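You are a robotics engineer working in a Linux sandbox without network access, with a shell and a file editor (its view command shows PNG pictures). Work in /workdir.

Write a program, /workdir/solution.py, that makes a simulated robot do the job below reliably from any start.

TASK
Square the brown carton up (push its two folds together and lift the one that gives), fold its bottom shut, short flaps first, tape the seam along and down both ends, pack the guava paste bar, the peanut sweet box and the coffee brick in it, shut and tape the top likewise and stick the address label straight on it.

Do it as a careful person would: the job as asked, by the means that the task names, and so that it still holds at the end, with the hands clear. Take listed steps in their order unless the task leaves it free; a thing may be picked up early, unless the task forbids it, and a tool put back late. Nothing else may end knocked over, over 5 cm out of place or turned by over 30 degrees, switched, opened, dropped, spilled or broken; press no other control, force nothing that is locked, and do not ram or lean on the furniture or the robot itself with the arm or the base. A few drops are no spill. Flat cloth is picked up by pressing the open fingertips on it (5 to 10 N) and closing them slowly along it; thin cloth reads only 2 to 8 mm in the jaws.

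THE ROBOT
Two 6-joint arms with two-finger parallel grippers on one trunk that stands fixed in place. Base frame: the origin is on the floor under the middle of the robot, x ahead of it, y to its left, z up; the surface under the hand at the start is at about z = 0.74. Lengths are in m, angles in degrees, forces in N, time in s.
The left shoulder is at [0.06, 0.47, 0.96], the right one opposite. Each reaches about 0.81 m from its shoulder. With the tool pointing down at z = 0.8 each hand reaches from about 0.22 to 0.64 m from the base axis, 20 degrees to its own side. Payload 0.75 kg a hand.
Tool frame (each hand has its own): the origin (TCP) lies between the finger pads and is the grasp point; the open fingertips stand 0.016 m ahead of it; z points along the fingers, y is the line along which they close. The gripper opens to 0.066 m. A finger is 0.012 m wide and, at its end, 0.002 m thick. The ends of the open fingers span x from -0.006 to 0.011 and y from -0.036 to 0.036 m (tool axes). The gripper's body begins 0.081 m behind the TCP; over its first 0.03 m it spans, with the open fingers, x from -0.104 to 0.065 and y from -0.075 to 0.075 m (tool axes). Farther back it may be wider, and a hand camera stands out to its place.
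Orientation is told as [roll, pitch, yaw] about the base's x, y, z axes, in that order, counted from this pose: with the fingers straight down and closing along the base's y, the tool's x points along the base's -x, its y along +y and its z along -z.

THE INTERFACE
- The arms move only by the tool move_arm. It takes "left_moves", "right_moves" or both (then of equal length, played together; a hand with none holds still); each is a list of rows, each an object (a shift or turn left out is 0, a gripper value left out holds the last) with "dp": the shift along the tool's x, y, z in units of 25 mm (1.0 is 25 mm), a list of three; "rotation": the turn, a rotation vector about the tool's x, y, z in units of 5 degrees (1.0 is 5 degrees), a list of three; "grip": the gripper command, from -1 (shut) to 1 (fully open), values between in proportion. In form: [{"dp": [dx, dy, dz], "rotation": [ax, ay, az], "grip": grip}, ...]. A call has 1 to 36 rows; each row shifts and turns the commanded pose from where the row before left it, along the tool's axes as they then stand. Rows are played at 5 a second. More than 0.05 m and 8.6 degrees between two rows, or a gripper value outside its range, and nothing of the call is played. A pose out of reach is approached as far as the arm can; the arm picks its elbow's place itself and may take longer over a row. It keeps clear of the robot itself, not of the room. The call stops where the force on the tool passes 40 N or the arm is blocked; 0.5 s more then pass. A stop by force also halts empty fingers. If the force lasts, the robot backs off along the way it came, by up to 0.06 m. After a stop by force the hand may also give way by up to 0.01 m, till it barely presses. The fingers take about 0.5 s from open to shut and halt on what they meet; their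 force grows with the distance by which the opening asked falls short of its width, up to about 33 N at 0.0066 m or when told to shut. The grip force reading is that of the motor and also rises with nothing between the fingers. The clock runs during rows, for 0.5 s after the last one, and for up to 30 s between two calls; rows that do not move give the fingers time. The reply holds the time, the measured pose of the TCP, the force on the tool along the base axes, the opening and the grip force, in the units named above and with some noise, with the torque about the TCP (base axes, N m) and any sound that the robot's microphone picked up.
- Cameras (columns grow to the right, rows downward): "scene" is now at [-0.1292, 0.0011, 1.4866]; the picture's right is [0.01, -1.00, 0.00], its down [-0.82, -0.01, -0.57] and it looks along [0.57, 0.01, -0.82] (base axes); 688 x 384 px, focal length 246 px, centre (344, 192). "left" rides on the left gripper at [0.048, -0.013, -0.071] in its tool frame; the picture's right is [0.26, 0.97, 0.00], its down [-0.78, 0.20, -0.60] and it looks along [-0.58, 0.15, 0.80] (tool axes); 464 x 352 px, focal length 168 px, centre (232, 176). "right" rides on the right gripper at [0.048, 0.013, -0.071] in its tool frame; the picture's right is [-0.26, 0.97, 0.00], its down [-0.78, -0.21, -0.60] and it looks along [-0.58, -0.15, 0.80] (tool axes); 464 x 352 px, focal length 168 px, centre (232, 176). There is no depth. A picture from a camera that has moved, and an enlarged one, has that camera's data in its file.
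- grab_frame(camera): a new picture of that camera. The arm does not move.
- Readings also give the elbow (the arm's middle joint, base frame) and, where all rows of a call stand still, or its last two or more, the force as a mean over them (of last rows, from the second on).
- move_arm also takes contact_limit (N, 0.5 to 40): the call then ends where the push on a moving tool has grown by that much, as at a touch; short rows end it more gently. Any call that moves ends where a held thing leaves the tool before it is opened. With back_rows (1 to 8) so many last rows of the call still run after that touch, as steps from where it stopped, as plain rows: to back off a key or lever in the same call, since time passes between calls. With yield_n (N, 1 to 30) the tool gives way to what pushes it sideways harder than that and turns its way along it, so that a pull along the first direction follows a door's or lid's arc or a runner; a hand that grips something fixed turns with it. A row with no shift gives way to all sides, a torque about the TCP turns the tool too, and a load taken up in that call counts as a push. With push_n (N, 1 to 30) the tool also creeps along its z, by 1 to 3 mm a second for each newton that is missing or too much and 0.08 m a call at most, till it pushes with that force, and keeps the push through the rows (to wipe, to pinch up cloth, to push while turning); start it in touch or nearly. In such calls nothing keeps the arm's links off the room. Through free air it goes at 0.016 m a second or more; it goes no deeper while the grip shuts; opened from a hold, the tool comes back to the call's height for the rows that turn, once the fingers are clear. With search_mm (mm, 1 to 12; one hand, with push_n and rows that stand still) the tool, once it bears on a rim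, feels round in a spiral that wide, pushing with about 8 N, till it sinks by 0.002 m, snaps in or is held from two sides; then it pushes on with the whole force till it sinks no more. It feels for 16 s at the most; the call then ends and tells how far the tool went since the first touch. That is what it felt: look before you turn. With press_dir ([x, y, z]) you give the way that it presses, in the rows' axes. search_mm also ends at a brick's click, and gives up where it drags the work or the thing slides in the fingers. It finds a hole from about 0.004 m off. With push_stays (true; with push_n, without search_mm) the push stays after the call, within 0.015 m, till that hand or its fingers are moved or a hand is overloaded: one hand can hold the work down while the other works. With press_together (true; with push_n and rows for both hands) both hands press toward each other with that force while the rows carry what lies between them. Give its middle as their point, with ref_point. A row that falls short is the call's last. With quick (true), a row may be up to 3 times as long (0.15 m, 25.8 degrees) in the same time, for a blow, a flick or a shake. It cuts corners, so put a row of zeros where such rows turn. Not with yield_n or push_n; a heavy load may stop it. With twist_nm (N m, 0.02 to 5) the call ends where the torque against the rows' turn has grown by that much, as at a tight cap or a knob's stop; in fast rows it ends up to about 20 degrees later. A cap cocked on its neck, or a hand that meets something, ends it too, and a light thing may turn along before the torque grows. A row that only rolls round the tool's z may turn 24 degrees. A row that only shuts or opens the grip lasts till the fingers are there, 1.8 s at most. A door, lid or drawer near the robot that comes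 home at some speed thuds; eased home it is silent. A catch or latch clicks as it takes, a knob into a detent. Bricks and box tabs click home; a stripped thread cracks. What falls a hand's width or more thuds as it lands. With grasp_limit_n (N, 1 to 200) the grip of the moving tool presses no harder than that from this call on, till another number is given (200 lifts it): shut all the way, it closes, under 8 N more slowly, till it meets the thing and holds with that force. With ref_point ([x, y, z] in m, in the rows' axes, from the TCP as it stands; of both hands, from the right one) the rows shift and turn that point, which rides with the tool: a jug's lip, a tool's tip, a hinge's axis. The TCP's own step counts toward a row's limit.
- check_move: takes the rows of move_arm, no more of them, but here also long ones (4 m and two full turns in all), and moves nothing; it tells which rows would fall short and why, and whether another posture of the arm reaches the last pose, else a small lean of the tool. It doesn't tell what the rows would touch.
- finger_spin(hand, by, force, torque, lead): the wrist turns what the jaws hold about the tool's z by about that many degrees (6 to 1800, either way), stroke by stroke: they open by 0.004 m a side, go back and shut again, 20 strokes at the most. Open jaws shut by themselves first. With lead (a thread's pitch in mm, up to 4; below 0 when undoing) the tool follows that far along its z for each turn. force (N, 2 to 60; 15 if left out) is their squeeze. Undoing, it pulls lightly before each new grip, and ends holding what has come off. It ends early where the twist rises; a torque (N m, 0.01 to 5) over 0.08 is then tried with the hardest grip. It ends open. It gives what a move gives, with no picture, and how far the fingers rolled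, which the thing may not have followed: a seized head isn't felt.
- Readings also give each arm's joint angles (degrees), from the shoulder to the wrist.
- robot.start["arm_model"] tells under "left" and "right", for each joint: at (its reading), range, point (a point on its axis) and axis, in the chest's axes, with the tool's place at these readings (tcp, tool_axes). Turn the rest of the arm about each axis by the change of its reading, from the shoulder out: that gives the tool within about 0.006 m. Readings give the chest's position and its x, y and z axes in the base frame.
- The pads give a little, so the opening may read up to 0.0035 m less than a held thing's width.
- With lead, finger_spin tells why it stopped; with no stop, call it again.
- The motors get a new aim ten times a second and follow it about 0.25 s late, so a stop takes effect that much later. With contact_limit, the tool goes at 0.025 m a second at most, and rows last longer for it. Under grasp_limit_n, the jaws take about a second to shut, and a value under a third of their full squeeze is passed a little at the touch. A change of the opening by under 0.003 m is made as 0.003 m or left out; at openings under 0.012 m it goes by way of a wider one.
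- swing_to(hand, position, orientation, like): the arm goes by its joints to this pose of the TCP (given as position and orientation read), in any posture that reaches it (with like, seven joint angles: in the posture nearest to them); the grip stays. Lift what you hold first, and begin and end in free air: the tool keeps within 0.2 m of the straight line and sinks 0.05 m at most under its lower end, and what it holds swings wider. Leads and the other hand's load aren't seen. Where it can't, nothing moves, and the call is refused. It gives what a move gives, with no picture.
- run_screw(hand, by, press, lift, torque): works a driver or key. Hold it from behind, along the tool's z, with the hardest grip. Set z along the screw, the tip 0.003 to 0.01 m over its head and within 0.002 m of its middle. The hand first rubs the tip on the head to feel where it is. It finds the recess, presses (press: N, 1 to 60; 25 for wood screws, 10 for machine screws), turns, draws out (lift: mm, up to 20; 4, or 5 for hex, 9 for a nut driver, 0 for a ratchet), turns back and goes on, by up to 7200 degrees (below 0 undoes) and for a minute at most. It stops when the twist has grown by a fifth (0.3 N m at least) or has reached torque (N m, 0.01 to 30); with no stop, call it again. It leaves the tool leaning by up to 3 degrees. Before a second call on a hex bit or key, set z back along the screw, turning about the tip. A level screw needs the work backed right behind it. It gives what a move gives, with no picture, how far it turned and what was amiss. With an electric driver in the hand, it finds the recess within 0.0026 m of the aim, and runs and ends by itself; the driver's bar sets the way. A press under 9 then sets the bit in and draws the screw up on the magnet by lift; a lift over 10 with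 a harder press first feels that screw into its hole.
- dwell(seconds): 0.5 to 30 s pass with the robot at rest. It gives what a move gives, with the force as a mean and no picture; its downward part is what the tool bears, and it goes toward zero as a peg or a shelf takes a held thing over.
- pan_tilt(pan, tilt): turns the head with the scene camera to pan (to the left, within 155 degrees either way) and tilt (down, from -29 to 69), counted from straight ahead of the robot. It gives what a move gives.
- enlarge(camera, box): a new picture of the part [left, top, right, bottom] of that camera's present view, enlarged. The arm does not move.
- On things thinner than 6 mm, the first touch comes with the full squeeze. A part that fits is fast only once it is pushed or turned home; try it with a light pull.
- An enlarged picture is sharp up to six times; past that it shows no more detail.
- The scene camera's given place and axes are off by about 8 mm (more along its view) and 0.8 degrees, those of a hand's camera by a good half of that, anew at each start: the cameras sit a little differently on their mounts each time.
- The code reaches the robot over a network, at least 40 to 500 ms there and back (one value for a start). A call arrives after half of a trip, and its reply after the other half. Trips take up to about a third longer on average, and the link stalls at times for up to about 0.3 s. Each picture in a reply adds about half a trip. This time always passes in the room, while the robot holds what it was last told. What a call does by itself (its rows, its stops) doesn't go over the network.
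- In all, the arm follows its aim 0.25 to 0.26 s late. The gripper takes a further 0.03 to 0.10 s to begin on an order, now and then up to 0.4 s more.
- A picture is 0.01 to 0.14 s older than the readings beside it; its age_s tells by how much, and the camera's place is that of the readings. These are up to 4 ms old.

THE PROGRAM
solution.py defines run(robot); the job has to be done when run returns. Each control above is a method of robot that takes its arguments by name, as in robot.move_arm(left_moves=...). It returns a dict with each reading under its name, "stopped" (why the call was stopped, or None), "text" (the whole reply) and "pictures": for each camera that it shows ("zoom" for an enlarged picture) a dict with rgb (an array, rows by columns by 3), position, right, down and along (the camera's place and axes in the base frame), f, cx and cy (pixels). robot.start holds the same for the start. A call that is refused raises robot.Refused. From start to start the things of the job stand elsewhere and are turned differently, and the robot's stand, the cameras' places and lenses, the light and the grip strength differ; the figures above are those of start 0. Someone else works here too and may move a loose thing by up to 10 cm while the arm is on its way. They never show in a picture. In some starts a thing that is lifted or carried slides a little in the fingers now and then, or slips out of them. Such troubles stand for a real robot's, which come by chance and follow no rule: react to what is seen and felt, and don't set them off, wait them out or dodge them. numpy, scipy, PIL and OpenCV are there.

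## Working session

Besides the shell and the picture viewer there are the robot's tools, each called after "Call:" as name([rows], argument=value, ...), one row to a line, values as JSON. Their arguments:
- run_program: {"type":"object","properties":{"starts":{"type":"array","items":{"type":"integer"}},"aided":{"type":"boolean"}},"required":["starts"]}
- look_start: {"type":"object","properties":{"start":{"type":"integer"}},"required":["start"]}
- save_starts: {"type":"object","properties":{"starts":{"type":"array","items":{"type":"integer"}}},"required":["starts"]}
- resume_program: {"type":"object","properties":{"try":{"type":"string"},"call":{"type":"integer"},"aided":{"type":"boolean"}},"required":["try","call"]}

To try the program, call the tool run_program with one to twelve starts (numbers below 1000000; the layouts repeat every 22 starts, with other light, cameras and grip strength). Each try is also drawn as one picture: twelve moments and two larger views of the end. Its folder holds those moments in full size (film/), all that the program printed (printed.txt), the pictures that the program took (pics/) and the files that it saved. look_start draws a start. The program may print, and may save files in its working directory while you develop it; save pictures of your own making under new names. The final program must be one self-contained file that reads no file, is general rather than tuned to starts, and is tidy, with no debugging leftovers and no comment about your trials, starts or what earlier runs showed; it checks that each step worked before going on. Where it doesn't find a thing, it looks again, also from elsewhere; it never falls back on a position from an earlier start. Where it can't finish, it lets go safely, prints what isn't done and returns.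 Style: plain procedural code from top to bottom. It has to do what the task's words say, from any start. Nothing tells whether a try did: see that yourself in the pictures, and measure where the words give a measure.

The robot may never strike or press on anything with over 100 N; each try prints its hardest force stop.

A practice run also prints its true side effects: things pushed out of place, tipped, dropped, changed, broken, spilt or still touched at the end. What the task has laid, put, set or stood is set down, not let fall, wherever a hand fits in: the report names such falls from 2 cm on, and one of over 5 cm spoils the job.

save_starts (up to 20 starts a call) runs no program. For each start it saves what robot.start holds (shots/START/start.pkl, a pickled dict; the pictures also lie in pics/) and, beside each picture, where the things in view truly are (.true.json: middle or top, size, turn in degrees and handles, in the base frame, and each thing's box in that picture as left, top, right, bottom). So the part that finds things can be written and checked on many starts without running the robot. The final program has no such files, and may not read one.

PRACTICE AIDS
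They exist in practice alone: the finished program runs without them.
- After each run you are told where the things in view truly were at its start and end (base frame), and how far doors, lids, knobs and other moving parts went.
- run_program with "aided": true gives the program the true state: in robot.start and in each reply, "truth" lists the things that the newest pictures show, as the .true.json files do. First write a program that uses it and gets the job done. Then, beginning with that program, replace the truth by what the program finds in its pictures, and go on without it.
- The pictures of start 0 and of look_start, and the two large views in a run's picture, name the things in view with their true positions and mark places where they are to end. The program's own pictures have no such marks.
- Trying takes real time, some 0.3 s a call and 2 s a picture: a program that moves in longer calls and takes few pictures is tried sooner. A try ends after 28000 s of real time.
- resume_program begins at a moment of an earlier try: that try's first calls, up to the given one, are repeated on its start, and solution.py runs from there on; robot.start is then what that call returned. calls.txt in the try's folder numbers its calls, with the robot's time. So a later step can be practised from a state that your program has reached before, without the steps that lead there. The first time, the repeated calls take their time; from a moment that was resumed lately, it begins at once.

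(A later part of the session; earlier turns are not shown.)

```bash
cd /workdir/dev; cat pack.py label.py job.py dbg.py
```

```text
# ---------------------------------------------------------------- packing

def ware_pose(p, azimuth, lean=0.0, tilt=20):
    """The left hand round a ware whose underside has its middle at p."""
    turn = rot(along(azimuth), lean)
    return p + turn @ (0.035 * Z - 0.002 * along(azimuth)), turn @ aim(azimuth, tilt)


def grasp_for(x):
    """From which end and at what tilt a ware is best taken; None if the arm has no room to spare for any."""
    def spare(azimuth, z):
        pose = ware_pose(V(*x[:2], TABLE + z), azimuth, 0, tilt)
        q = joints('left', pose)
        return min(margin('left', pose), q[2] - 35, abs(q[4]) - 8)
    for tilt in (20, 14, 8, 2, -4):
        room, azimuth = max((min(spare(a, z) for z in (0, 0.03, 0.06, 0.1)), a) for a in (x[2], x[2] + 180))
        if room > 4:
            return azimuth, tilt


def draw_near(name, x):
    """Press on a ware that lies too far off, and drag it toward the shoulder."""
    def fingers(d, z):
        return poke(top - d * along(out) + z * Z, out, np.interp(way - d, (0, 0.2), (12, 40)))
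    top = V(*x[:2], TABLE + GOODS[name][1][2])
    out, way = heading(top - SHOULDER['left']), max(np.linalg.norm((top - SHOULDER['left'])[:2]) - 0.52, 0.03)
    down = {'push_n': 5, 'press_dir': list(fingers(0, 0)[1].T @ -Z)}
    swing('left', fingers(0.03, 0.08))
    go('left', fingers(0, 0.025), grip=0)
    stays(ware(name), x, 0.4, 'left')
    learn('left')
    go('left', fingers(0, 0.004), speed=0.03, hold=5, **down); sh('on','left')
    go('left', fingers(way, 0.004), speed=0.05, **down); sh('drawn','left')
    go('left', fingers(way, 0.1))
    learn('left')
    park('left')


def holds_ware():
    return holds('left', 0.03, 0.062)


def pick(name):
    def over(z):
        return ware_pose(V(*x[:2], TABLE + z), azimuth + wrap(x[2] - azimuth, 180), 0, tilt)
    x = find_ware(name)
    if not grasp_for(x):
        draw_near(name, x)
        x = find_ware(name)
    require(grasp_for(x), 'the %s is out of reach' % name)
    azimuth, tilt = grasp_for(x); tell('grasp', grasp_for(x))
    swing('left', over(0.13))
    go('left', over(0.065), grip=1)
    go('left', over(0.048), speed=0.05, hold=1)
    learn('left')
    x = stays(ware(name), x, 0.6, 'left')
    go('left', over(0.036), speed=0.03, hold=1)
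    arrive('left', within=0.002); sh('over','left')
    go('left', over(0), speed=0.05)
    grip('left', -1, grasp_limit_n=14); sh('shut','left')
    if not holds_ware():
        grip('left', 1)
        raise Trouble('the %s is not between the fingers' % name)
    S['taken']['left'], S['picked'] = (over(0), S['q']['left']), name
    bear('left', GOODS[name][2])
    go('left', over(0.08), speed=0.1)
    shift('left', 0.3 * (V(0.4, 0.35, TABLE) - V(*x[:2], TABLE)) + 0.14 * Z)


def slid(name):
    """How far the held ware has slid lengthwise through the fingers."""
    def shape(ahead, up, pitch):
        return placed([(colour, block(-size / 2, size / 2) + V(ahead, 0, up))], p, R @ aim(0, 20).T @ rot(Y, pitch))
    (p, R), (colour, size, _) = now('left'), GOODS[name]
    P = picture('left'); keep('entry',P)
    x = fit([P], shape, V(0.002, size[2] / 2 - 0.035, 0), V(0.005, 0.004, 5), trust=100); tell('seat', x * (1000, 1000, 1))
    return abs(x[0])


def place(name, side):
    """Lay the held ware across the carton's floor: at its left end (1), its right end (-1) or in the middle (0)."""
    def at(n, e, z, lean):
        return ware_pose(m + n * along(yaw) + e * along(yaw + 90) + (0.0075 + z) * Z, yaw, lean)
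    m, yaw = find_carton()
    swing('left', at(0, 0.2, 0.23, -10))
    go('left', at(0, 0.03, 0.215, -10))
    m, yaw = find_carton()
    go('left', at(0, 0.03, 0.195, -10), speed=0.05)
    learn('left')
    require(holds_ware(), 'the %s has slipped out' % name)
    if slid(name) > 0.016:
        put_back('left')
        raise Trouble('the %s has slid in the fingers' % name)
    go('left', [at(0, 0.02, 0.165, -8), at(0.02, 0.015, 0.125, -5), at(0.02, 0.01, 0.08, 0), at(0.006, 0.02 * side, 0.055, 10 * side)], speed=0.08)
    go('left', [at(0.006, 0.06 * side, 0.03, 22 * side), at(0.01, 0.089 * side, 0.012 * abs(side), 25 * side)], speed=0.05, hold=1); sh('down','left')
    bear('left')
    grip('left', 1)
    go('left', [at(0.012, 0.075 * side, 0.04, 22 * side), at(0.016, 0.02 * side, 0.07, 10 * side), at(0.02, 0.01, 0.12, -5), at(0.02, 0.03, 0.21, -10)], speed=0.1)


def packed(name):
    """Whether the left hand's camera sees the ware inside the carton."""
    def shape(x, y, yaw):
        return placed(ware(name)(x, y, yaw), 0.0075 * Z, np.eye(3))
    inside = S['carton'][:2] - (0.08, 0.12), S['carton'][:2] + (0.08, 0.12)
    swing('left', (V(*S['carton'][:2], TABLE) + V(-0.035, 0.05, 0.245), aim(-55, 0)))
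    wait(0.5)
    found = [confirm(shape, guess, 0.8, 'left') for guess in search(picture('left'), shape, np.arange(0, 180, 15)[:, None], inside)]; tell('inside', found); snap('inside',span=None,cam='left')
    park('left')
    return any(x is not None and within(x, inside) for x in found)


def pack(name, side):
    if not holds_ware():
        if S.get('picked') == name and packed(name):
            return
        pick(name)
    place(name, side)
    require(packed(name), 'the %s is not in the carton' % name)


# ---------------------------------------------------------------- the label

PEELING, LAYING = V(0, 0, 0, -90, 0, 90), V(0, 0, 0, 50, 0, 90)


def label_pose(c, yaw, skew, e, z, slant):
    """The right hand's fingertips, e from the near end of a label at c and z over it, when the label slants down from them."""
    point = c + (e - 0.057) * along(yaw) - 0.012 * along(yaw + 90) + z * Z
    return tip(point, rot(Z, yaw) @ rot(Y, slant) @ rot(Z, skew) @ frame(X, Z))


def label_place():
    """The middle and turn that the label is to have: on the carton's right flap, along the seam."""
    m, yaw = find_carton()
    return m - 0.045 * along(yaw) + (UPRIGHT + 0.002) * Z, yaw - 90


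def peel_label():
    """Pinch the label's free end and peel it off its feeder."""
    def spare(skew):
        poses = [label_pose(c, x[2], skew, *w) for w in ((-0.03, 0.04, 18), (0.013, 0.006, 18), (0.033, 0.1, 28), (0.033, 0.17, 25))]
        return min(min(margin('right', pose, PEELING), abs(joints('right', pose, PEELING)[4]) - 10) for pose in poses) - 0.2 * abs(skew - 50)
    def at(*w):
        return label_pose(c, x[2], skew, *w)
    x = find('label', flat_on(LABEL, FEEDER), range(-60, 61, 15), -1, 0.5)
    c = V(*x[:2], FEEDER)
    skew = max(range(25, 76, 5), key=spare); tell('skew', skew, spare(skew))
    swing('right', back(at(0, 0.03, 18), 0.06), PEELING)
    go('right', back(at(0.013, 0.006, 18), 0.05), grip=0.1, speed=0.05)
    arrive('right')
    stays(flat_on(LABEL, FEEDER), x, 0.5)
    go('right', at(0.013, 0.006, 18), speed=0.04, hold=1)
    grip('right', -1, grasp_limit_n=200); sh('shut','right'); snap('pinch',c,0.35)
    S['taken']['right'], S['skew'] = (S['goal']['right'], S['q']['right']), skew
    go('right', [at(*w) for w in ((0.015, 0.02, 22), (0.022, 0.04, 27), (0.033, 0.065, 28), (0.033, 0.1, 28))], speed=0.04)
    go('right', at(0.033, 0.17, 25), speed=0.08); snap('peeled',c+0.1*Z,0.4)
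    if confirm(flat_on(LABEL, FEEDER), x, 0.5) is not None:
        del S['taken']['right']
        raise Trouble('the label is still on its feeder')


def lay_label():
    """Set the label's far end on the carton, lower the rest after it, and let go."""
    def at(*w):
        return label_pose(c, yaw, S['skew'], *w)
    if 'right' not in S['taken']:
        carry(LABELLING)
        peel_label()
    c, yaw = label_place()
    glide({'right': joints('right', at(0.03, 0.13, 25), LAYING)})
    c, yaw = label_place()
    go('right', at(0.03, 0.09, 25), speed=0.05)
    arrive('right'); snap('over',c+0.05*Z,0.4)
    for a, slant in ((48, 30), (42, 30), (36, 28), (28, 26), (20, 24), (12, 22), (6, 22)):
        go('right', at(0.114 - 0.1 * np.cos(np.radians(a)), 0.1 * np.sin(np.radians(a)), slant), speed=0.03, hold=1)
    grip('right', -0.4)
    del S['taken']['right']
    go('right', back(S['goal']['right'], 0.035), speed=0.02)
    shift('right', 0.13 * Z)
    park('right')


def press_label():
    """Dab the label down from end to end."""
    def fingers(e, z):
        return poke(V(*x[:2], level + z) + e * along(x[2]), x[2], 12)
    c, yaw = label_place()
    level = c[2]
    x = confirm(flat_on(LABEL, level), V(*c[:2], yaw), 0.5)
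    require(x is not None, 'the label is not on the carton'); tell('label', (x - V(*c[:2], yaw)) * (1000, 1000, 1))
    swing('right', fingers(0.048, 0.1))
    go('right', fingers(0.048, 0.02), grip=0.3)
    arrive('right')
    for e in np.linspace(0.048, -0.048, 8):
        go('right', fingers(e, 0.014), speed=0.05)
        go('right', fingers(e, 0), speed=0.04, push=-7 * Z, hold=2); e>0.04 and sh('dab','right')
        go('right', fingers(e, 0.016), push=0 * Z)
    withdraw()
    c, yaw = label_place()
    x = confirm(flat_on(LABEL, level), V(*c[:2], yaw), 0.5); snap('label',c,0.4)
    require(x is not None and abs(x[2] - yaw) < 10, 'the label does not lie straight')


# ---------------------------------------------------------------- the job

def erect():
    stand(square())


def shutting(end):
    return [('folding the %s short flaps' % end, fold_short), ('folding the %s long flaps' % end, fold_long), ('taping the ' + end, tape)]


STEPS = [('calibrating', calibrate), ('squaring the carton up', erect), *shutting('bottom'), ('turning the carton over', flip),
         *[('packing the ' + name, pack, name, side) for name, side in zip(GOODS, (-1, 1, 0))],
         *shutting('top'), ('laying the label on', lay_label), ('pressing the label down', press_label)]


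def let_go():
    """Put back whatever the hands still hold, and take them out of the way."""
    for needed, action, *args in ((holds_ware(), put_back, 'left'), ('right' in S['taken'], put_back, 'right'),
                                  (holds_gun(), lay_gun), (True, withdraw)):
        if needed:
            with suppress(Trouble, S['robot'].Refused):
                action(*args)


def run(robot):
    begin(robot)
    for k, (what, step, *args) in enumerate(STEPS):
        try:
            attempt(step, *args)
        except (Trouble, robot.Refused) as trouble:
            let_go()
            print('Stopped, because %s. Not done: %s.' % (trouble, ', '.join(name for name, *_ in STEPS[k:])))
            return
    print('The carton is packed, taped and labelled.')
import json
np.set_printoptions(precision=4, suppress=True, linewidth=200)
T = {}
HEARD=[]
def heard():
    h=','.join(HEARD); HEARD.clear(); return h and 'HEARD '+h
def note(r):
    S['calls'] = S.get('calls', -1) + 1
    if r.get('heard'): HEARD.append(r['heard'])
    for t in r.get('truth', []): T[t['name'].replace('brown carton ', '')] = dict(t, at=S['r']['clock'])
DRY=False
def expect(f):
    if not f(): raise SystemExit('expect')
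def said(why):
    if 'reach' in why: print([(k,v) for k,v in S['r'].items() if 'reach' in k])
    print('  stop:', re.sub(r'stopped in |the force on the tool |; the commanded.*| by as much as was asked|\(the readings.*?\)', '', why))
def check_reach(h, pose, q):
    if margin(h, pose, q) < -3 and S.get('warned') != S['r']['clock']: print('  !reach', h, pose[0], q.round()); S['warned'] = S['r']['clock']
def tell(*a): print('  ',*[np.round(x,3) if isinstance(x,(np.ndarray,tuple)) else x for x in a])
def snap(name, p=(0.42, 0.0, 0.85), span=0.8, cam='scene'):
    if DRY: return
    if cam not in S['whole']: picture(cam)
    P = picture(cam) if (span is None or cam!='scene' and span==0.8) else close_up(V(*p), span, cam)
    keep(name, P); return P
def preset(k):
    """calibration of start 4 or 5, for resumed experiments"""
    o,m=CAL[k]
    for h in HANDS: S['offset'][h]=V(*o[h]); adopt(h)
    for c in m: S['mount'][c]=V(*m[c])
    for c in m: picture(c)
CAL={4: ({'left': [0.9154, -0.2947, 0.1355, -1.8893, 1.3519, -1.3371], 'right': [-1.4699, -0.3031, -0.0953, 4.6031, 1.4582, 2.4503]}, {'left': [-0.0002, 0.0022, 0.0013, 0.2342, 0.349, -0.196], 'right': [0.0002, 0.0013, -0.0007, 0.2928, 0.0021, -0.0226], 'scene': [-0.0048, 0.0002, 0.019, 0.4811, -0.6196, -0.0441]}), 5: ({'left': [1.4463, -0.2844, 0.251, -2.6118, 0.3499, 1.3432], 'right': [-1.1647, 0.1252, -0.3412, 4.1278, -0.6461, -2.4669]}, {'left': [-0.0045, -0.0026, -0.007, 0.1322, -0.0987, 0.0588], 'right': [0.0012, -0.0038, -0.0025, 0.2167, -0.1618, -0.024], 'scene': [0.0064, -0.0045, -0.0021, 0.257, -0.6133, -0.7371]})}
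def plain(v):
    if isinstance(v, dict): return {k: plain(x) for k, x in v.items()}
    if isinstance(v, (list, tuple)): return [plain(x) for x in v]
    return v.tolist() if isinstance(v, (np.ndarray, np.generic)) else v
def keep(name, P, **extra):
    if DRY: return
    S['n'] = S.get('n', 0) + 1
    cv2.imwrite('s%02d_%s.png' % (S['n'], name), P['rgb'][..., ::-1])
    json.dump(plain({k: v for k, v in P.items() if k not in ('rgb','maps')} | {'truth': T, 'extra': extra, 'cal': [S['offset'],S['mount']], 'r': {k: v for k, v in S['r'].items() if k.startswith(('left', 'right', 'clock'))}}), open('s%02d_%s.json' % (S['n'], name), 'w'))
def sh(tag, *hs, a=False):
    t = ' '.join('|%s %s lag %s F%s' % (h[0], ' '.join('%.0f' % (1000*x) for x in now(h)[0]), ','.join('%.0f' % (1000*x) for x in lag(h)), ','.join('%.0f' % x for x in force(h))) + (' w%.1f' % (1000*width(h)) if 0.001 < width(h) < 0.064 else '') for h in hs)
    print('%s %.0fs %s %s %s' % (tag, S['r']['clock'], t, angles() if a else '', heard()))
def angles():
    if not T: return ''
    return ' '.join('%s=%.0f' % (''.join(w[0] for w in k.split()), t['now']) for k, t in sorted(T.items(), key=lambda kv: kv[0].split()[::-1]) if 'now' in t and t['at'] == S['r']['clock'] and abs(t['now']) > 2.5 and abs(t['now']-90) > 1.1 and k not in ('back wall','right wall')) + ''.join(' %s%s %s' % (k[:2], [round(1000*x) for x in T[k].get('top', T[k].get('centre'))], T[k].get('yaw','')) for k in ([k for k in ('inside','brown carton','back wall') if k in T and T[k]['at'] == S['r']['clock']][:1]))

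import builtins, traceback
def print(*a):
    """details go to log.txt; only say() reaches the reply"""
    if DRY: return builtins.print(*a)
    with open('log.txt', 'a') as f: builtins.print(*a, file=f)
def say(*a):
    print(*a)
    if not DRY: builtins.print(*a)
def seen(P, shape, guess, x, camera, visible, coloured, spilt):
    parts = shape(*x); name = parts[-1][0] + str(len(parts)); im = P['rgb'].copy()
    print('   seen %s %s %s moved %s vis %.2f col %.2f spilt %.2f' % (name, camera, np.round(x * (1000, 1000, 1, 1)[:len(x)]).astype(int), np.round((x - guess) * (1000, 1000, 1, 1)[:len(x)]).astype(int), visible, coloured, spilt))
    if coloured < 0.9 or visible < 0.5:
        for m in paint(P, parts).values(): cv2.drawContours(im, cv2.findContours(m, cv2.RETR_LIST, cv2.CHAIN_APPROX_NONE)[0], -1, (0, 255, 0), 1)
        keep('poor_' + name, {**P, 'rgb': im})
def where(e):
    return ' '.join('%s:%d' % (f.name, f.lineno) for f in traceback.extract_tb(e.__traceback__) if f.name not in ('attempt', 'play', 'move', 'go', 'require', 'run', 'main', 'do_steps'))
def failed(step, trouble):
    say('TROUBLE #%d %.0fs %s | %s' % (S['calls'], S['r']['clock'], str(trouble)[:150], where(trouble))); sh('at', *HANDS); snap('trouble')
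    S['troubles'] = S.get('troubles', 0) + 1
    if S['troubles'] >= GIVE_UP and 'moved while' not in str(trouble): raise SystemExit('trouble')
GIVE_UP = 5
def calibrated(sightings):
    print('sightings', len(sightings), 'CAL', plain([{k: v.round(4) for k, v in S[n].items()} for n in ('offset', 'mount')]))
def fitted(pictures, parts):
    if DRY: return
    for P in pictures:
        im=P['rgb'].copy()
        for m in paint(P, parts).values(): cv2.drawContours(im, cv2.findContours(m, cv2.RETR_LIST, cv2.CHAIN_APPROX_NONE)[0], -1, (0, 255, 0), 1)
        keep('fit', {**P, 'rgb': im})
def rolled(w, m, yaw, rim, h=None):
    if DRY: return
    B = np.stack([along(yaw + 90), along(yaw), Z], 1); p, R = now('right'); f = lambda v: ','.join('%.0f' % x for x in v)
    print('   roll %.0f,%.0f,%.0f at %s F %s w%.1f %s' % (1000 * w[0], 1000 * w[1], w[2], f(1000 * (p + R @ S['gun'][0] - m - (rim + 0.002) * Z) @ B), f(force('right') @ B), 1000 * width('right'), heard()))
def do_steps(first, last=99):
    for k, (what, step, *args) in list(enumerate(STEPS))[first:last + 1]:
        print('STEP %d #%d %.0fs %s %s' % (k, S['calls'], S['r']['clock'], what, plain([S[k] for k in ('carton','rim','short','near','far','gun place') if k in S]))); S['step'] = k
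        attempt(step, *args)
    say('ALL DONE %.0fs' % S['r']['clock'])
def recall(run):
    """calibration from an earlier run's log, for resumed experiments"""
    CAL['x'] = eval(run); preset('x')
def run(robot):
    begin(robot)
    try: main(robot)
    except BaseException as e:
        say('ABORT step', S.get('step'), repr(e), '' if isinstance(e, SystemExit) else where(e))
def gun_truth():
    for cam in ('scene','right','left'):
        take(S['robot'].grab_frame(camera=cam)); t=T.get('red tape gun')
        if t and t['at']==S['r']['clock']: break
    else: print('  gun unseen')
    c=V(*t['centre'])
    if t['tilt']<2: return c, rot(Z,t['yaw'])
    G0=now('right')[1]@S['gun'][1]
    def res(v):
        G=Rot.from_rotvec(v).as_matrix()@G0
        return np.r_[(G@V(-0.0954,-0.0173,0)-(V(*t['handles'][0])-c))/0.001,(np.degrees(np.arccos(G[2,2]))-t['tilt'])/0.5,(np.degrees(v)@G0[:,0])/0.3]
    return c, Rot.from_rotvec(least_squares(res,np.zeros(3)).x).as_matrix()@G0
def box_now():
    t=T['brown carton']; ts=[T[k] for k in ('left wall','right wall','back wall') if k in T]
    if T['left wall']['at']==T.get('right wall',{'at':0})['at']>t['at']:
        a=[T[k] for k in ('left wall','right wall')]; m=(V(*a[0]['centre'])+V(*a[1]['centre']))/2; return V(m[0],m[1],TABLE), wrap(heading(V(*a[0]['centre'])-m)-90-45,180)+45
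    o=max(ts,key=lambda v:v['at']); yaw=wrap(t['yaw']+90-45,180)+45; c=V(*t['centre']); n=along(yaw)*np.sign((V(*o['centre'])-c)@along(yaw))
    return V(*(c+0.0867*n)[:2],TABLE), yaw
def gs(w,m,yaw,rim,h0=None):
    r0=S['r']; gs1(w,m,yaw,rim); S['r']={**S['r'],'heard':r0.get('heard','')}
def gs1(w,m,yaw,rim):
    """true roller in the box's axes; twist of the gun in the grip about its own handle, pivot and roller axes"""
    h=heard(); c,G=gun_truth(); mt,yt=box_now(); B=np.stack([along(yaw+90),along(yaw),Z],1); p,R=now('right'); f=lambda v:','.join('%.0f'%x for x in v)
    r=(c+G@ROLLER-mt-(rim+0.002)*Z)@np.stack([along(yt+90),along(yt),Z],1)
    print('   roll %.0f,%.0f,%.0f fk %s true %s psi%.0f axis %s twist %s F %s w%.1f box %s %s'%(1000*w[0],1000*w[1],w[2],f(1000*(p+R@S['gun'][0]-m-(rim+0.002)*Z)@B),f(1000*r),np.degrees(np.arctan2(-G[:,0]@B[:,0],-G[2,0])),f(np.degrees(V(G[:,2]@along(yt+90),G[2,2]))),f(rotvec(S['gun'][1].T@R.T@G)),f(force('right')@B),1000*width('right'),f([*(1000*(mt-m)@B)[:2],yt-yaw]),h))
def views(tag,m,yaw,rim):
    if DRY: return
    c,G=gun_truth(); box=box_now(); p,R=now('right'); ex=dict(gun=[c,G],box=box,seen=[m,yaw],hand=[p,R],held=S['gun'],rim=rim)
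    keep(tag+'_scene',close_up(m+(rim+0.04)*Z-0.06*along(yaw+90),0.5),**ex)
    for h in HANDS: keep(tag+'_'+h,picture(h),**ex)
```

```bash
cd /workdir/dev; cat turn.py flap.py cal.py
```

```text
# ---------------------------------------------------------------- standing the carton up, moving it and turning it over

SQUARE_ON, TAPING, LABELLING = V(0.42, 0.0, 0), V(0.41, -0.04, 63), V(0.44, -0.04, 68)


def stand(x):
    """Take the lying carton between level hands and stand it on its top flaps."""
    def hands(t, gap, reach=0.1235):
        pitch, yaw = 90 * t, x[2] * (1 - t)
        a, v = np.radians(pitch), along(yaw + 90)
        middle = c + t * (MIDDLE - c) + (0.136 * np.sin(a) + 0.0885 * np.cos(a) + gap) * Z
        point, up = middle + rot(v, pitch) @ (0.04 * Z) + 0.0022 * (x[3] - 90) * v, -rot(v, pitch - 45) @ Z
        return {h: tip(point + SIDE[h] * reach * v, frame(-SIDE[h] * v, np.cross(-SIDE[h] * v, up))) for h in HANDS}
    def clamped(*way, **options):
        move(**{h: [hands(*w)[h] for w in way] for h in HANDS}, push_n=10, press_together=True,
             push={h: -10 * SIDE[h] * along(x[2] * (1 - way[-1][0]) + 90) for h in HANDS}, **options); sh('clamp',*HANDS,a=True)
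        require(0.26 < np.linalg.norm(now('left')[0] - now('right')[0]) < 0.295, 'the carton is not between the hands')
    c = V(*x[:2], TABLE)
    for h in HANDS:
        swing(h, hands(0, 0.17, 0.22)[h], V(0, 0, 0, SIDE[h] * 80, 0, 0))
    move(**hands(0, 0.03, 0.165), grips=both(0.8))
    stays(tube, x, 0.8)
    move(**hands(0, 0, 0.145), speed=0.05, hold=1)
    learn(*HANDS)
    move(**hands(0, 0, 0.128), speed=0.04, hold=1)
    clamped((0, 0), speed=0.005, hold=8)
    clamped((0, 0.025), speed=0.04)
    clamped(*[(k / 6, 0.025) for k in range(1, 7)], speed=0.06, turn=25); snap('stand')
    clamped((1, -0.002), speed=0.03, hold=2)
    for h in HANDS:
        settle(h, -10 * SIDE[h] * Y)
    move(**{h: back(now(h), 0.015) for h in HANDS}, push=both(0 * Z), speed=0.02)
    move(**hands(1, 0.1, 0.26))
    S.update(carton=SQUARE_ON, rim=INVERTED, short=0, near=0, far=0)
    find_carton()


def cage(x, diagonal, out):
    """Both hands' open jaws round opposite corners of the carton; on diagonal 1 the left hand has the farther one."""
    poses = {}
    for h in HANDS:
        n, e = diagonal * SIDE[h] * along(x[2]), SIDE[h] * along(x[2] + 90)
        tilt, ease = (56, 0.2) if diagonal == SIDE[h] else (46, 0.3)
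        azimuth = heading(-n - e) + 18 * diagonal - ease * x[2]
        corner, across = V(*x[:2], TABLE + 0.082) + (0.0885 + out) * n + (0.1235 + out) * e, along(azimuth + 90)
        poses[h] = poke(corner - 0.033 * (abs(across @ n) * n + abs(across @ e) * e), azimuth, tilt)
    return poses


def drawn_back(poses, d):
    return {h: back(pose, d) for h, pose in poses.items()}


def carry(goal):
    """Slide and turn the standing carton to the goal, unless it is there. Returns its middle and turn."""
    def spare(diagonal):
        return min(margin(h, pose) for d in (0, 0.1) for h, pose in drawn_back(cage(start, diagonal, 0.01), d).items())
    for _ in range(5):
        found, start = find_carton(), S['carton']
        if np.linalg.norm((goal - start)[:2]) < 0.018 and abs(goal[2] - start[2]) < 6:
            return found
        diagonal = 1 if spare(1) > min(spare(-1), -3) else -1
        end = goal if diagonal > 0 else V(0.405, 0, 6)
        for h, pose in drawn_back(cage(start, diagonal, 0.01), 0.1).items():
            swing(h, pose)
        move(**drawn_back(cage(start, diagonal, 0.01), 0.06), grips=both(1))
        stays(standing, start, 0.8)
        move(**cage(start, diagonal, 0.01), speed=0.05)
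        learn(*HANDS)
        move(**{h: [cage(x, diagonal, 0.004)[h] for x in np.linspace(start, end, 7)] for h in HANDS}, speed=0.06, hold=1)
        S['carton'] = end
        arrive(*HANDS); sh('carried',*HANDS,a=True)
        move(**drawn_back(cage(end, diagonal, 0.01), 0.04))
        withdraw()
    raise Trouble('the carton does not go where it should')


def flip():
    """Turn the taped carton over about its diagonal, with open jaws wedged on two opposite corners."""
    def hands(middle, height, diagonal, turn, slant, out=0.0):
        poses = {}
        for h, roll in (('left', turn - 18), ('right', 180 - turn)):
            R = aim(diagonal + 90 * (1 + SIDE[h]), 90, roll) @ rot(Y, slant * np.sign(np.cos(np.radians(roll))))
            poses[h] = tip(middle + height * Z + SIDE[h] * (0.1226 + out) * along(diagonal), R)
        return poses
    def carried(*way, **options):
        move(**{h: [hands(*w)[h] for w in way] for h in HANDS}, push={h: -8.5 * SIDE[h] * along(way[-1][2]) for h in HANDS}, **options); sh('flip',*HANDS,a=True)
        require(abs((lag('left') - lag('right')) @ along(way[-1][2])) < 0.04, 'the carton is not between the hands')
    m, yaw = carry(TAPING)
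    ready = hands(m, 0.105, yaw + 60, 0, 38, 0.012)
    for h, near in (('left', np.zeros(6)), ('right', V(0, 0, 0, 55, 0, 60))):
        swing(h, back(ready[h], 0.13), near)
    move(**drawn_back(ready, 0.05), grips=both(1), speed=0.1)
    stays(standing, S['carton'], 0.8)
    move(**ready, speed=0.04)
    learn(*HANDS)
    move(**hands(m, 0.105, yaw + 60, 0, 38, 0.003), speed=0.03)
    carried((m, 0.105, yaw + 60, 0, 38), hold=8); snap('caged')
    carried((m, 0.14, yaw + 60, 0, 34), speed=0.04)
    carried((MIDDLE, 0.2, 112, 0, 0), speed=0.06, turn=25)
    carried(*[(MIDDLE, 0.2, 112, a, 0) for a in range(30, 181, 30)], turn=30); snap('flipped')
    carried((MIDDLE, 0.12, 120, 180, 34), speed=0.06, turn=25)
    carried((MIDDLE, 0.08, 120, 180, 38), speed=0.03, hold=2)
    move(**hands(MIDDLE, 0.08, 120, 180, 38, 0.012), push=both(0 * Z), speed=0.01)
    withdraw()
    S.update(carton=SQUARE_ON, rim=UPRIGHT, short=0, near=0, far=0)
    find_carton()


# ---------------------------------------------------------------- flaps

def fold_short():
    """Fold both short flaps in at once, so far that they stay down."""
    def hands(angle, lift=0.0):
        a = np.radians(angle)
        e, z = 0.122 - 0.048 * np.sin(a) + 0.005 * np.cos(a), rim - 0.003 + 0.048 * np.cos(a) + 0.005 * np.sin(a) + lift
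        return {h: poke(m + aside[h] * X + SIDE[h] * e * t + z * Z, yaw - SIDE[h] * 90, np.interp(angle, (0, 90, 135), (55, 38, 26))) for h in HANDS}
    def way(*angles):
        return {h: [hands(a)[h] for a in angles] for h in HANDS}
    (m, yaw), rim = carry(SQUARE_ON), S['rim']
    t, aside = along(yaw + 90), both(-0.004)
    for h, pose in hands(-40, 0.03).items():
        swing(h, back(pose, 0.08))
    move(**hands(-40, 0.03), grips=both(-1), grasp_limit_n=200)
    stays(standing, S['carton'], 0.8)
    move(**hands(-18), speed=0.05)
    learn(*HANDS)
    move(**way(0, 15, 30, 45, 60), speed=0.06, push={h: -3 * SIDE[h] * t - 2 * Z for h in HANDS})
    for f in (5, 7, 9):
        move(**way(75, 90, 105), speed=0.06, push=both(-5 * Z))
        move(**way(120), speed=0.05, push={h: 2 * SIDE[h] * t - 5 * Z for h in HANDS})
        move(**way(138), speed=0.05, push={h: f * (0.7 * SIDE[h] * t - Z) for h in HANDS}, hold=4); sh('short',*HANDS,a=True)
        caught = [h for h in HANDS if lag(h)[2] < -0.013]
        if not caught or f == 9:
            break
        for h in caught:
            aside[h] += np.clip(lag(h)[0], -0.006, 0.006)
        move(**way(120, 100, 75), speed=0.08, push=both(-2 * Z))
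    wait(6)
    folded = all(abs(lag(h)[2]) < 0.016 for h in HANDS)
    move(**way(120, 100, 80), speed=0.08, push=both(0 * Z))
    move(**drawn_back(S['goal'], 0.07)); sh('shorts',a=True)
    withdraw()
    S['short'] = 80
    require(folded, 'the short flaps do not go down')


def start_long():
    """Pinch the near long flap at both ends, and bend it over the short flaps, which the inner fingers hold down."""
    def hands(lean, inset=0.083, up=0.0):
        turn = rot(along(yaw + 90), lean)
        return {h: tip(m - 0.0867 * along(yaw) + SIDE[h] * inset * along(yaw + 90) + S['rim'] * Z + up * turn @ Z,
                       turn @ aim(yaw - SIDE[h] * 90, 45)) for h in HANDS}
    m, yaw = carry(SQUARE_ON)
    for h, pose in hands(0, 0.21, 0.12).items():
        swing(h, pose, V(0, 0, 0, -60 * SIDE[h], 0, 0))
    move(**hands(0, 0.15, 0.06), grips=both(0.3))
    stays(standing, S['carton'], 0.8)
    move(**hands(0, 0.092, 0.025), speed=0.06)
    learn(*HANDS)
    move(**hands(0, 0.085, 0.016), grips=both(-0.65), speed=0.03, hold=2)
    move(**hands(0, 0.083, -0.001), speed=0.03, push=both(-4 * Z))
    move(**hands(0, 0.083, -0.001), grips=both(-1), hold=3); sh('pinch',*HANDS,a=True)
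    pinched = all(0.0012 < width(h) < 0.01 for h in HANDS)
    if pinched:
        move(**hands(40), turn=20)
        move(**hands(58), turn=20, push=both(0 * Z)); sh('leant',*HANDS,a=True)
        wait(5)
        move(**hands(27, 0.083, 0.003), turn=25)
        S.update(short=85, near=26)
    move(**hands(27 * pinched, 0.086, 0.008), grips=both(-0.2), speed=0.02, hold=3, push=both(0 * Z))
    move(**hands(27 * pinched, 0.11, 0.03), speed=0.05)
    move(**hands(27 * pinched, 0.19, 0.075), speed=0.1); sh('started',a=True)
    withdraw()
    require(pinched, 'the long flap is not between the fingers')


def fold_long():
    """Fold both long flaps in at once, pushing as hard as it takes. Over the goods the short flaps stay high, so the near one leads."""
    def turn(h, angle):
        return rot(along(yaw + 90), -SIDE[h] * np.interp(angle, (0, 60, 90), (S['far' if h == 'left' else 'near'] * 0.8, 60, 90)))
    def inward(h, angle):
        return turn(h, angle) @ (-SIDE[h] * along(yaw))
    def hands(angle, out=0.0):
        return {h: poke(m + SIDE[h] * 0.087 * along(yaw) + S['rim'] * Z + np.interp(angle, (45, 90), (0.073, 0.062)) * turn(h, angle) @ Z
                        - (0.005 + out) * inward(h, angle), azimuth, 55) for h, azimuth in zip(HANDS, (-100, 88))}
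    def folds(angle):
        nonlocal f
        for _ in range(4):
            move(**hands(angle), speed=0.03, hold=1, push={h: f * inward(h, angle) for h in HANDS}); sh('fold%d f%.0f'%(angle,f),*HANDS,a=True)
            short = sum(lag(h) @ inward(h, angle) for h in HANDS)
            f = np.clip(f + np.clip(short / sum(give(h, inward(h, angle)) for h in HANDS), -3, 4), 3, 20)
            if short < 0.012:
                return True
    if S.pop('jammed', False):
        fold_short()
    if S['rim'] == UPRIGHT and S['near'] < 20:
        start_long()
    (m, yaw), f = carry(TAPING), 4
    for h, pose in drawn_back(hands(0, 0.05), 0.08).items():
        swing(h, pose)
    move(**hands(0, 0.04), grips=both(-1))
    stays(standing, S['carton'], 0.8)
    move(**hands(0, 0.013), speed=0.05)
    learn(*HANDS)
    S['jammed'] = True
    require(all(folds(angle) for angle in (12, 22, 30, 38)), 'the long flaps jam on the short ones')
    S['jammed'] = False
    require(all(folds(angle) for angle in (48, 60, 75)), 'the long flaps are stuck')
    move(**hands(90), speed=0.03, push=both(-max(f, 10) * Z), hold=30); sh('fold90',*HANDS,a=True)
    folded = all(-0.018 < lag(h)[2] < 0.007 for h in HANDS)
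    move(**{h: [hands(a, 0.003)[h] for a in (75, 60, 45, 30)] for h in HANDS}, speed=0.06, push=both(0 * Z))
    withdraw(); sh('longs',a=True)
    require(folded, 'a long flap got away from its finger')
    S.update(near=52, far=52)


# ---------------------------------------------------------------- calibration on the leaflet

LEAFLET, FACING = V(0.76, 0, 0.87), V(0.87, 0, -0.5)
VIEWS = [(-5, -5, 135, 100, 50, -20), (-5, 5, 130, 90, 70, -130), (45, 20, 55, -25, 85, -135), (55, -10, 125, -70, 50, -100),
         (55, -10, 125, -80, 35, -30), (52, 20, 110, -90, 50, 115), (35, 15, 50, 20, 75, 135)]


def grey(P):
    return cv2.cvtColor(P['rgb'], cv2.COLOR_RGB2GRAY)


def warp(image, H, size):
    return cv2.warpPerspective(image, H, size, flags=cv2.INTER_CUBIC | cv2.WARP_INVERSE_MAP)


def detail(image):
    image = np.log(image.astype('f') + 20)
    return np.clip(128 + 220 * (cv2.GaussianBlur(image, (0, 0), 1.3) - cv2.GaussianBlur(image, (0, 0), 6)), 0, 255).astype(np.uint8)


def same_print(A, B):
    """Pixels of two pictures that show the same points of the leaflet, or None."""
    a, b, size = grey(A), grey(B), A['rgb'].shape[1::-1]
    square = V((0, 0), (1, 0), (0, 1), (1, 1)) * 200 + 100
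    H = cv2.findHomography(square + 150, project(B, land(A, square, LEAFLET, FACING)))[0]
    sift = cv2.SIFT_create()
    ka, da = sift.detectAndCompute(cv2.GaussianBlur(a, (0, 0), 1), None)
    kb, db = sift.detectAndCompute(warp(b, H, (size[0] + 300, size[1] + 300)), None)
    if min(len(ka), len(kb)) < 20:
        return None
    good = [m for m, other in cv2.BFMatcher().knnMatch(da, db, k=2) if m.distance < 0.8 * other.distance]
    pa, pb = V(*[ka[m.queryIdx].pt for m in good]), V(*[kb[m.trainIdx].pt for m in good])
    corners = cv2.goodFeaturesToTrack(detail(a), 250, 0.05, 10, blockSize=9)
    clear = cv2.erode((cv2.medianBlur(b, 11) > 35).astype(np.uint8), np.ones((5, 5)), borderValue=0)
    for tolerance in (3, 1, 1):
        G, fits = cv2.findHomography(pa, pb, cv2.RANSAC, tolerance) if len(pa) > 20 else (None, None)
        if G is None or fits.sum() < 20:
            return None
        found = pa[fits[:, 0] > 0], cv2.perspectiveTransform(pb[fits[:, 0] > 0][None], H)[0]
        H = H @ G
        free = cv2.erode(warp(clear, H, size), np.ones((25, 25)))[tuple(corners[:, 0, ::-1].astype(int).T)] > 0
        moved, tracked, error = cv2.calcOpticalFlowPyrLK(detail(a), detail(warp(b, H, size)), corners, None, maxLevel=1)
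        keep = free & (tracked[:, 0] > 0) & (error[:, 0] < 22)
        pa, pb = corners[keep, 0], moved[keep, 0]
    return found


def adjust(sightings):
    """Find the joint offsets and camera seats with which all pairs of pictures agree. Returns the miss in pixels."""
    spread = np.r_[[0.008, 0.008, 0.015, 0.8, 0.8, 0.8], [0.2, 30, 30], [2, 0.5, 0.5, 4, 3, 3, 0.004, 0.004, 0.006, 0.5, 0.5, 0.5] * 2]
    def unpack(x):
        scene, sheet, *arms = np.split(x * spread, (6, 9, 15, 21, 27))
        return sheet, dict(zip(HANDS, arms[::2])), dict(zip(HANDS, arms[1::2]), scene=scene)
    def misses(x):
        sheet, *errors = unpack(x)
        plane = LEAFLET + sheet[0] * X, turned(V(0, *sheet[1:])) @ FACING
        return np.concatenate([(project(posed(B, *errors), land(posed(A, *errors), a, *plane)) - b).ravel() * 4 / np.sqrt(len(a))
                               for A, B, a, b in sightings])
    x = np.zeros(len(spread))
    for loss in ('linear', 'soft_l1'):
        x = least_squares(lambda x: np.r_[misses(x), x], x, loss=loss, max_nfev=30).x
    _, S['offset'], S['mount'] = unpack(x)
    return np.median(np.abs(misses(x)))


def calibrate():
    """Learn where the hands and cameras truly are, by looking at the leaflet from many postures."""
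    take(S['robot'].pan_tilt(pan=0, tilt=45))
    park(*HANDS)
    for camera in S['mount']:
        picture(camera)
    reference, sightings = close_up(LEAFLET, 0.76), []
    for q in VIEWS:
        glide({h: q * SENSE[h] for h in HANDS})
        wait(0.5)
        for P in [close_up(LEAFLET, 0.7, h) for h in HANDS]:
            pair = same_print(reference, P)
            if pair:
                sightings.append((reference, P, *pair))
    glide({h: PARK * SENSE[h] for h in HANDS})
    require(len(sightings) >= 6 and adjust(sightings) < 0.5, 'the cameras do not agree about the leaflet'); calibrated(sightings)
    park(*HANDS)
```

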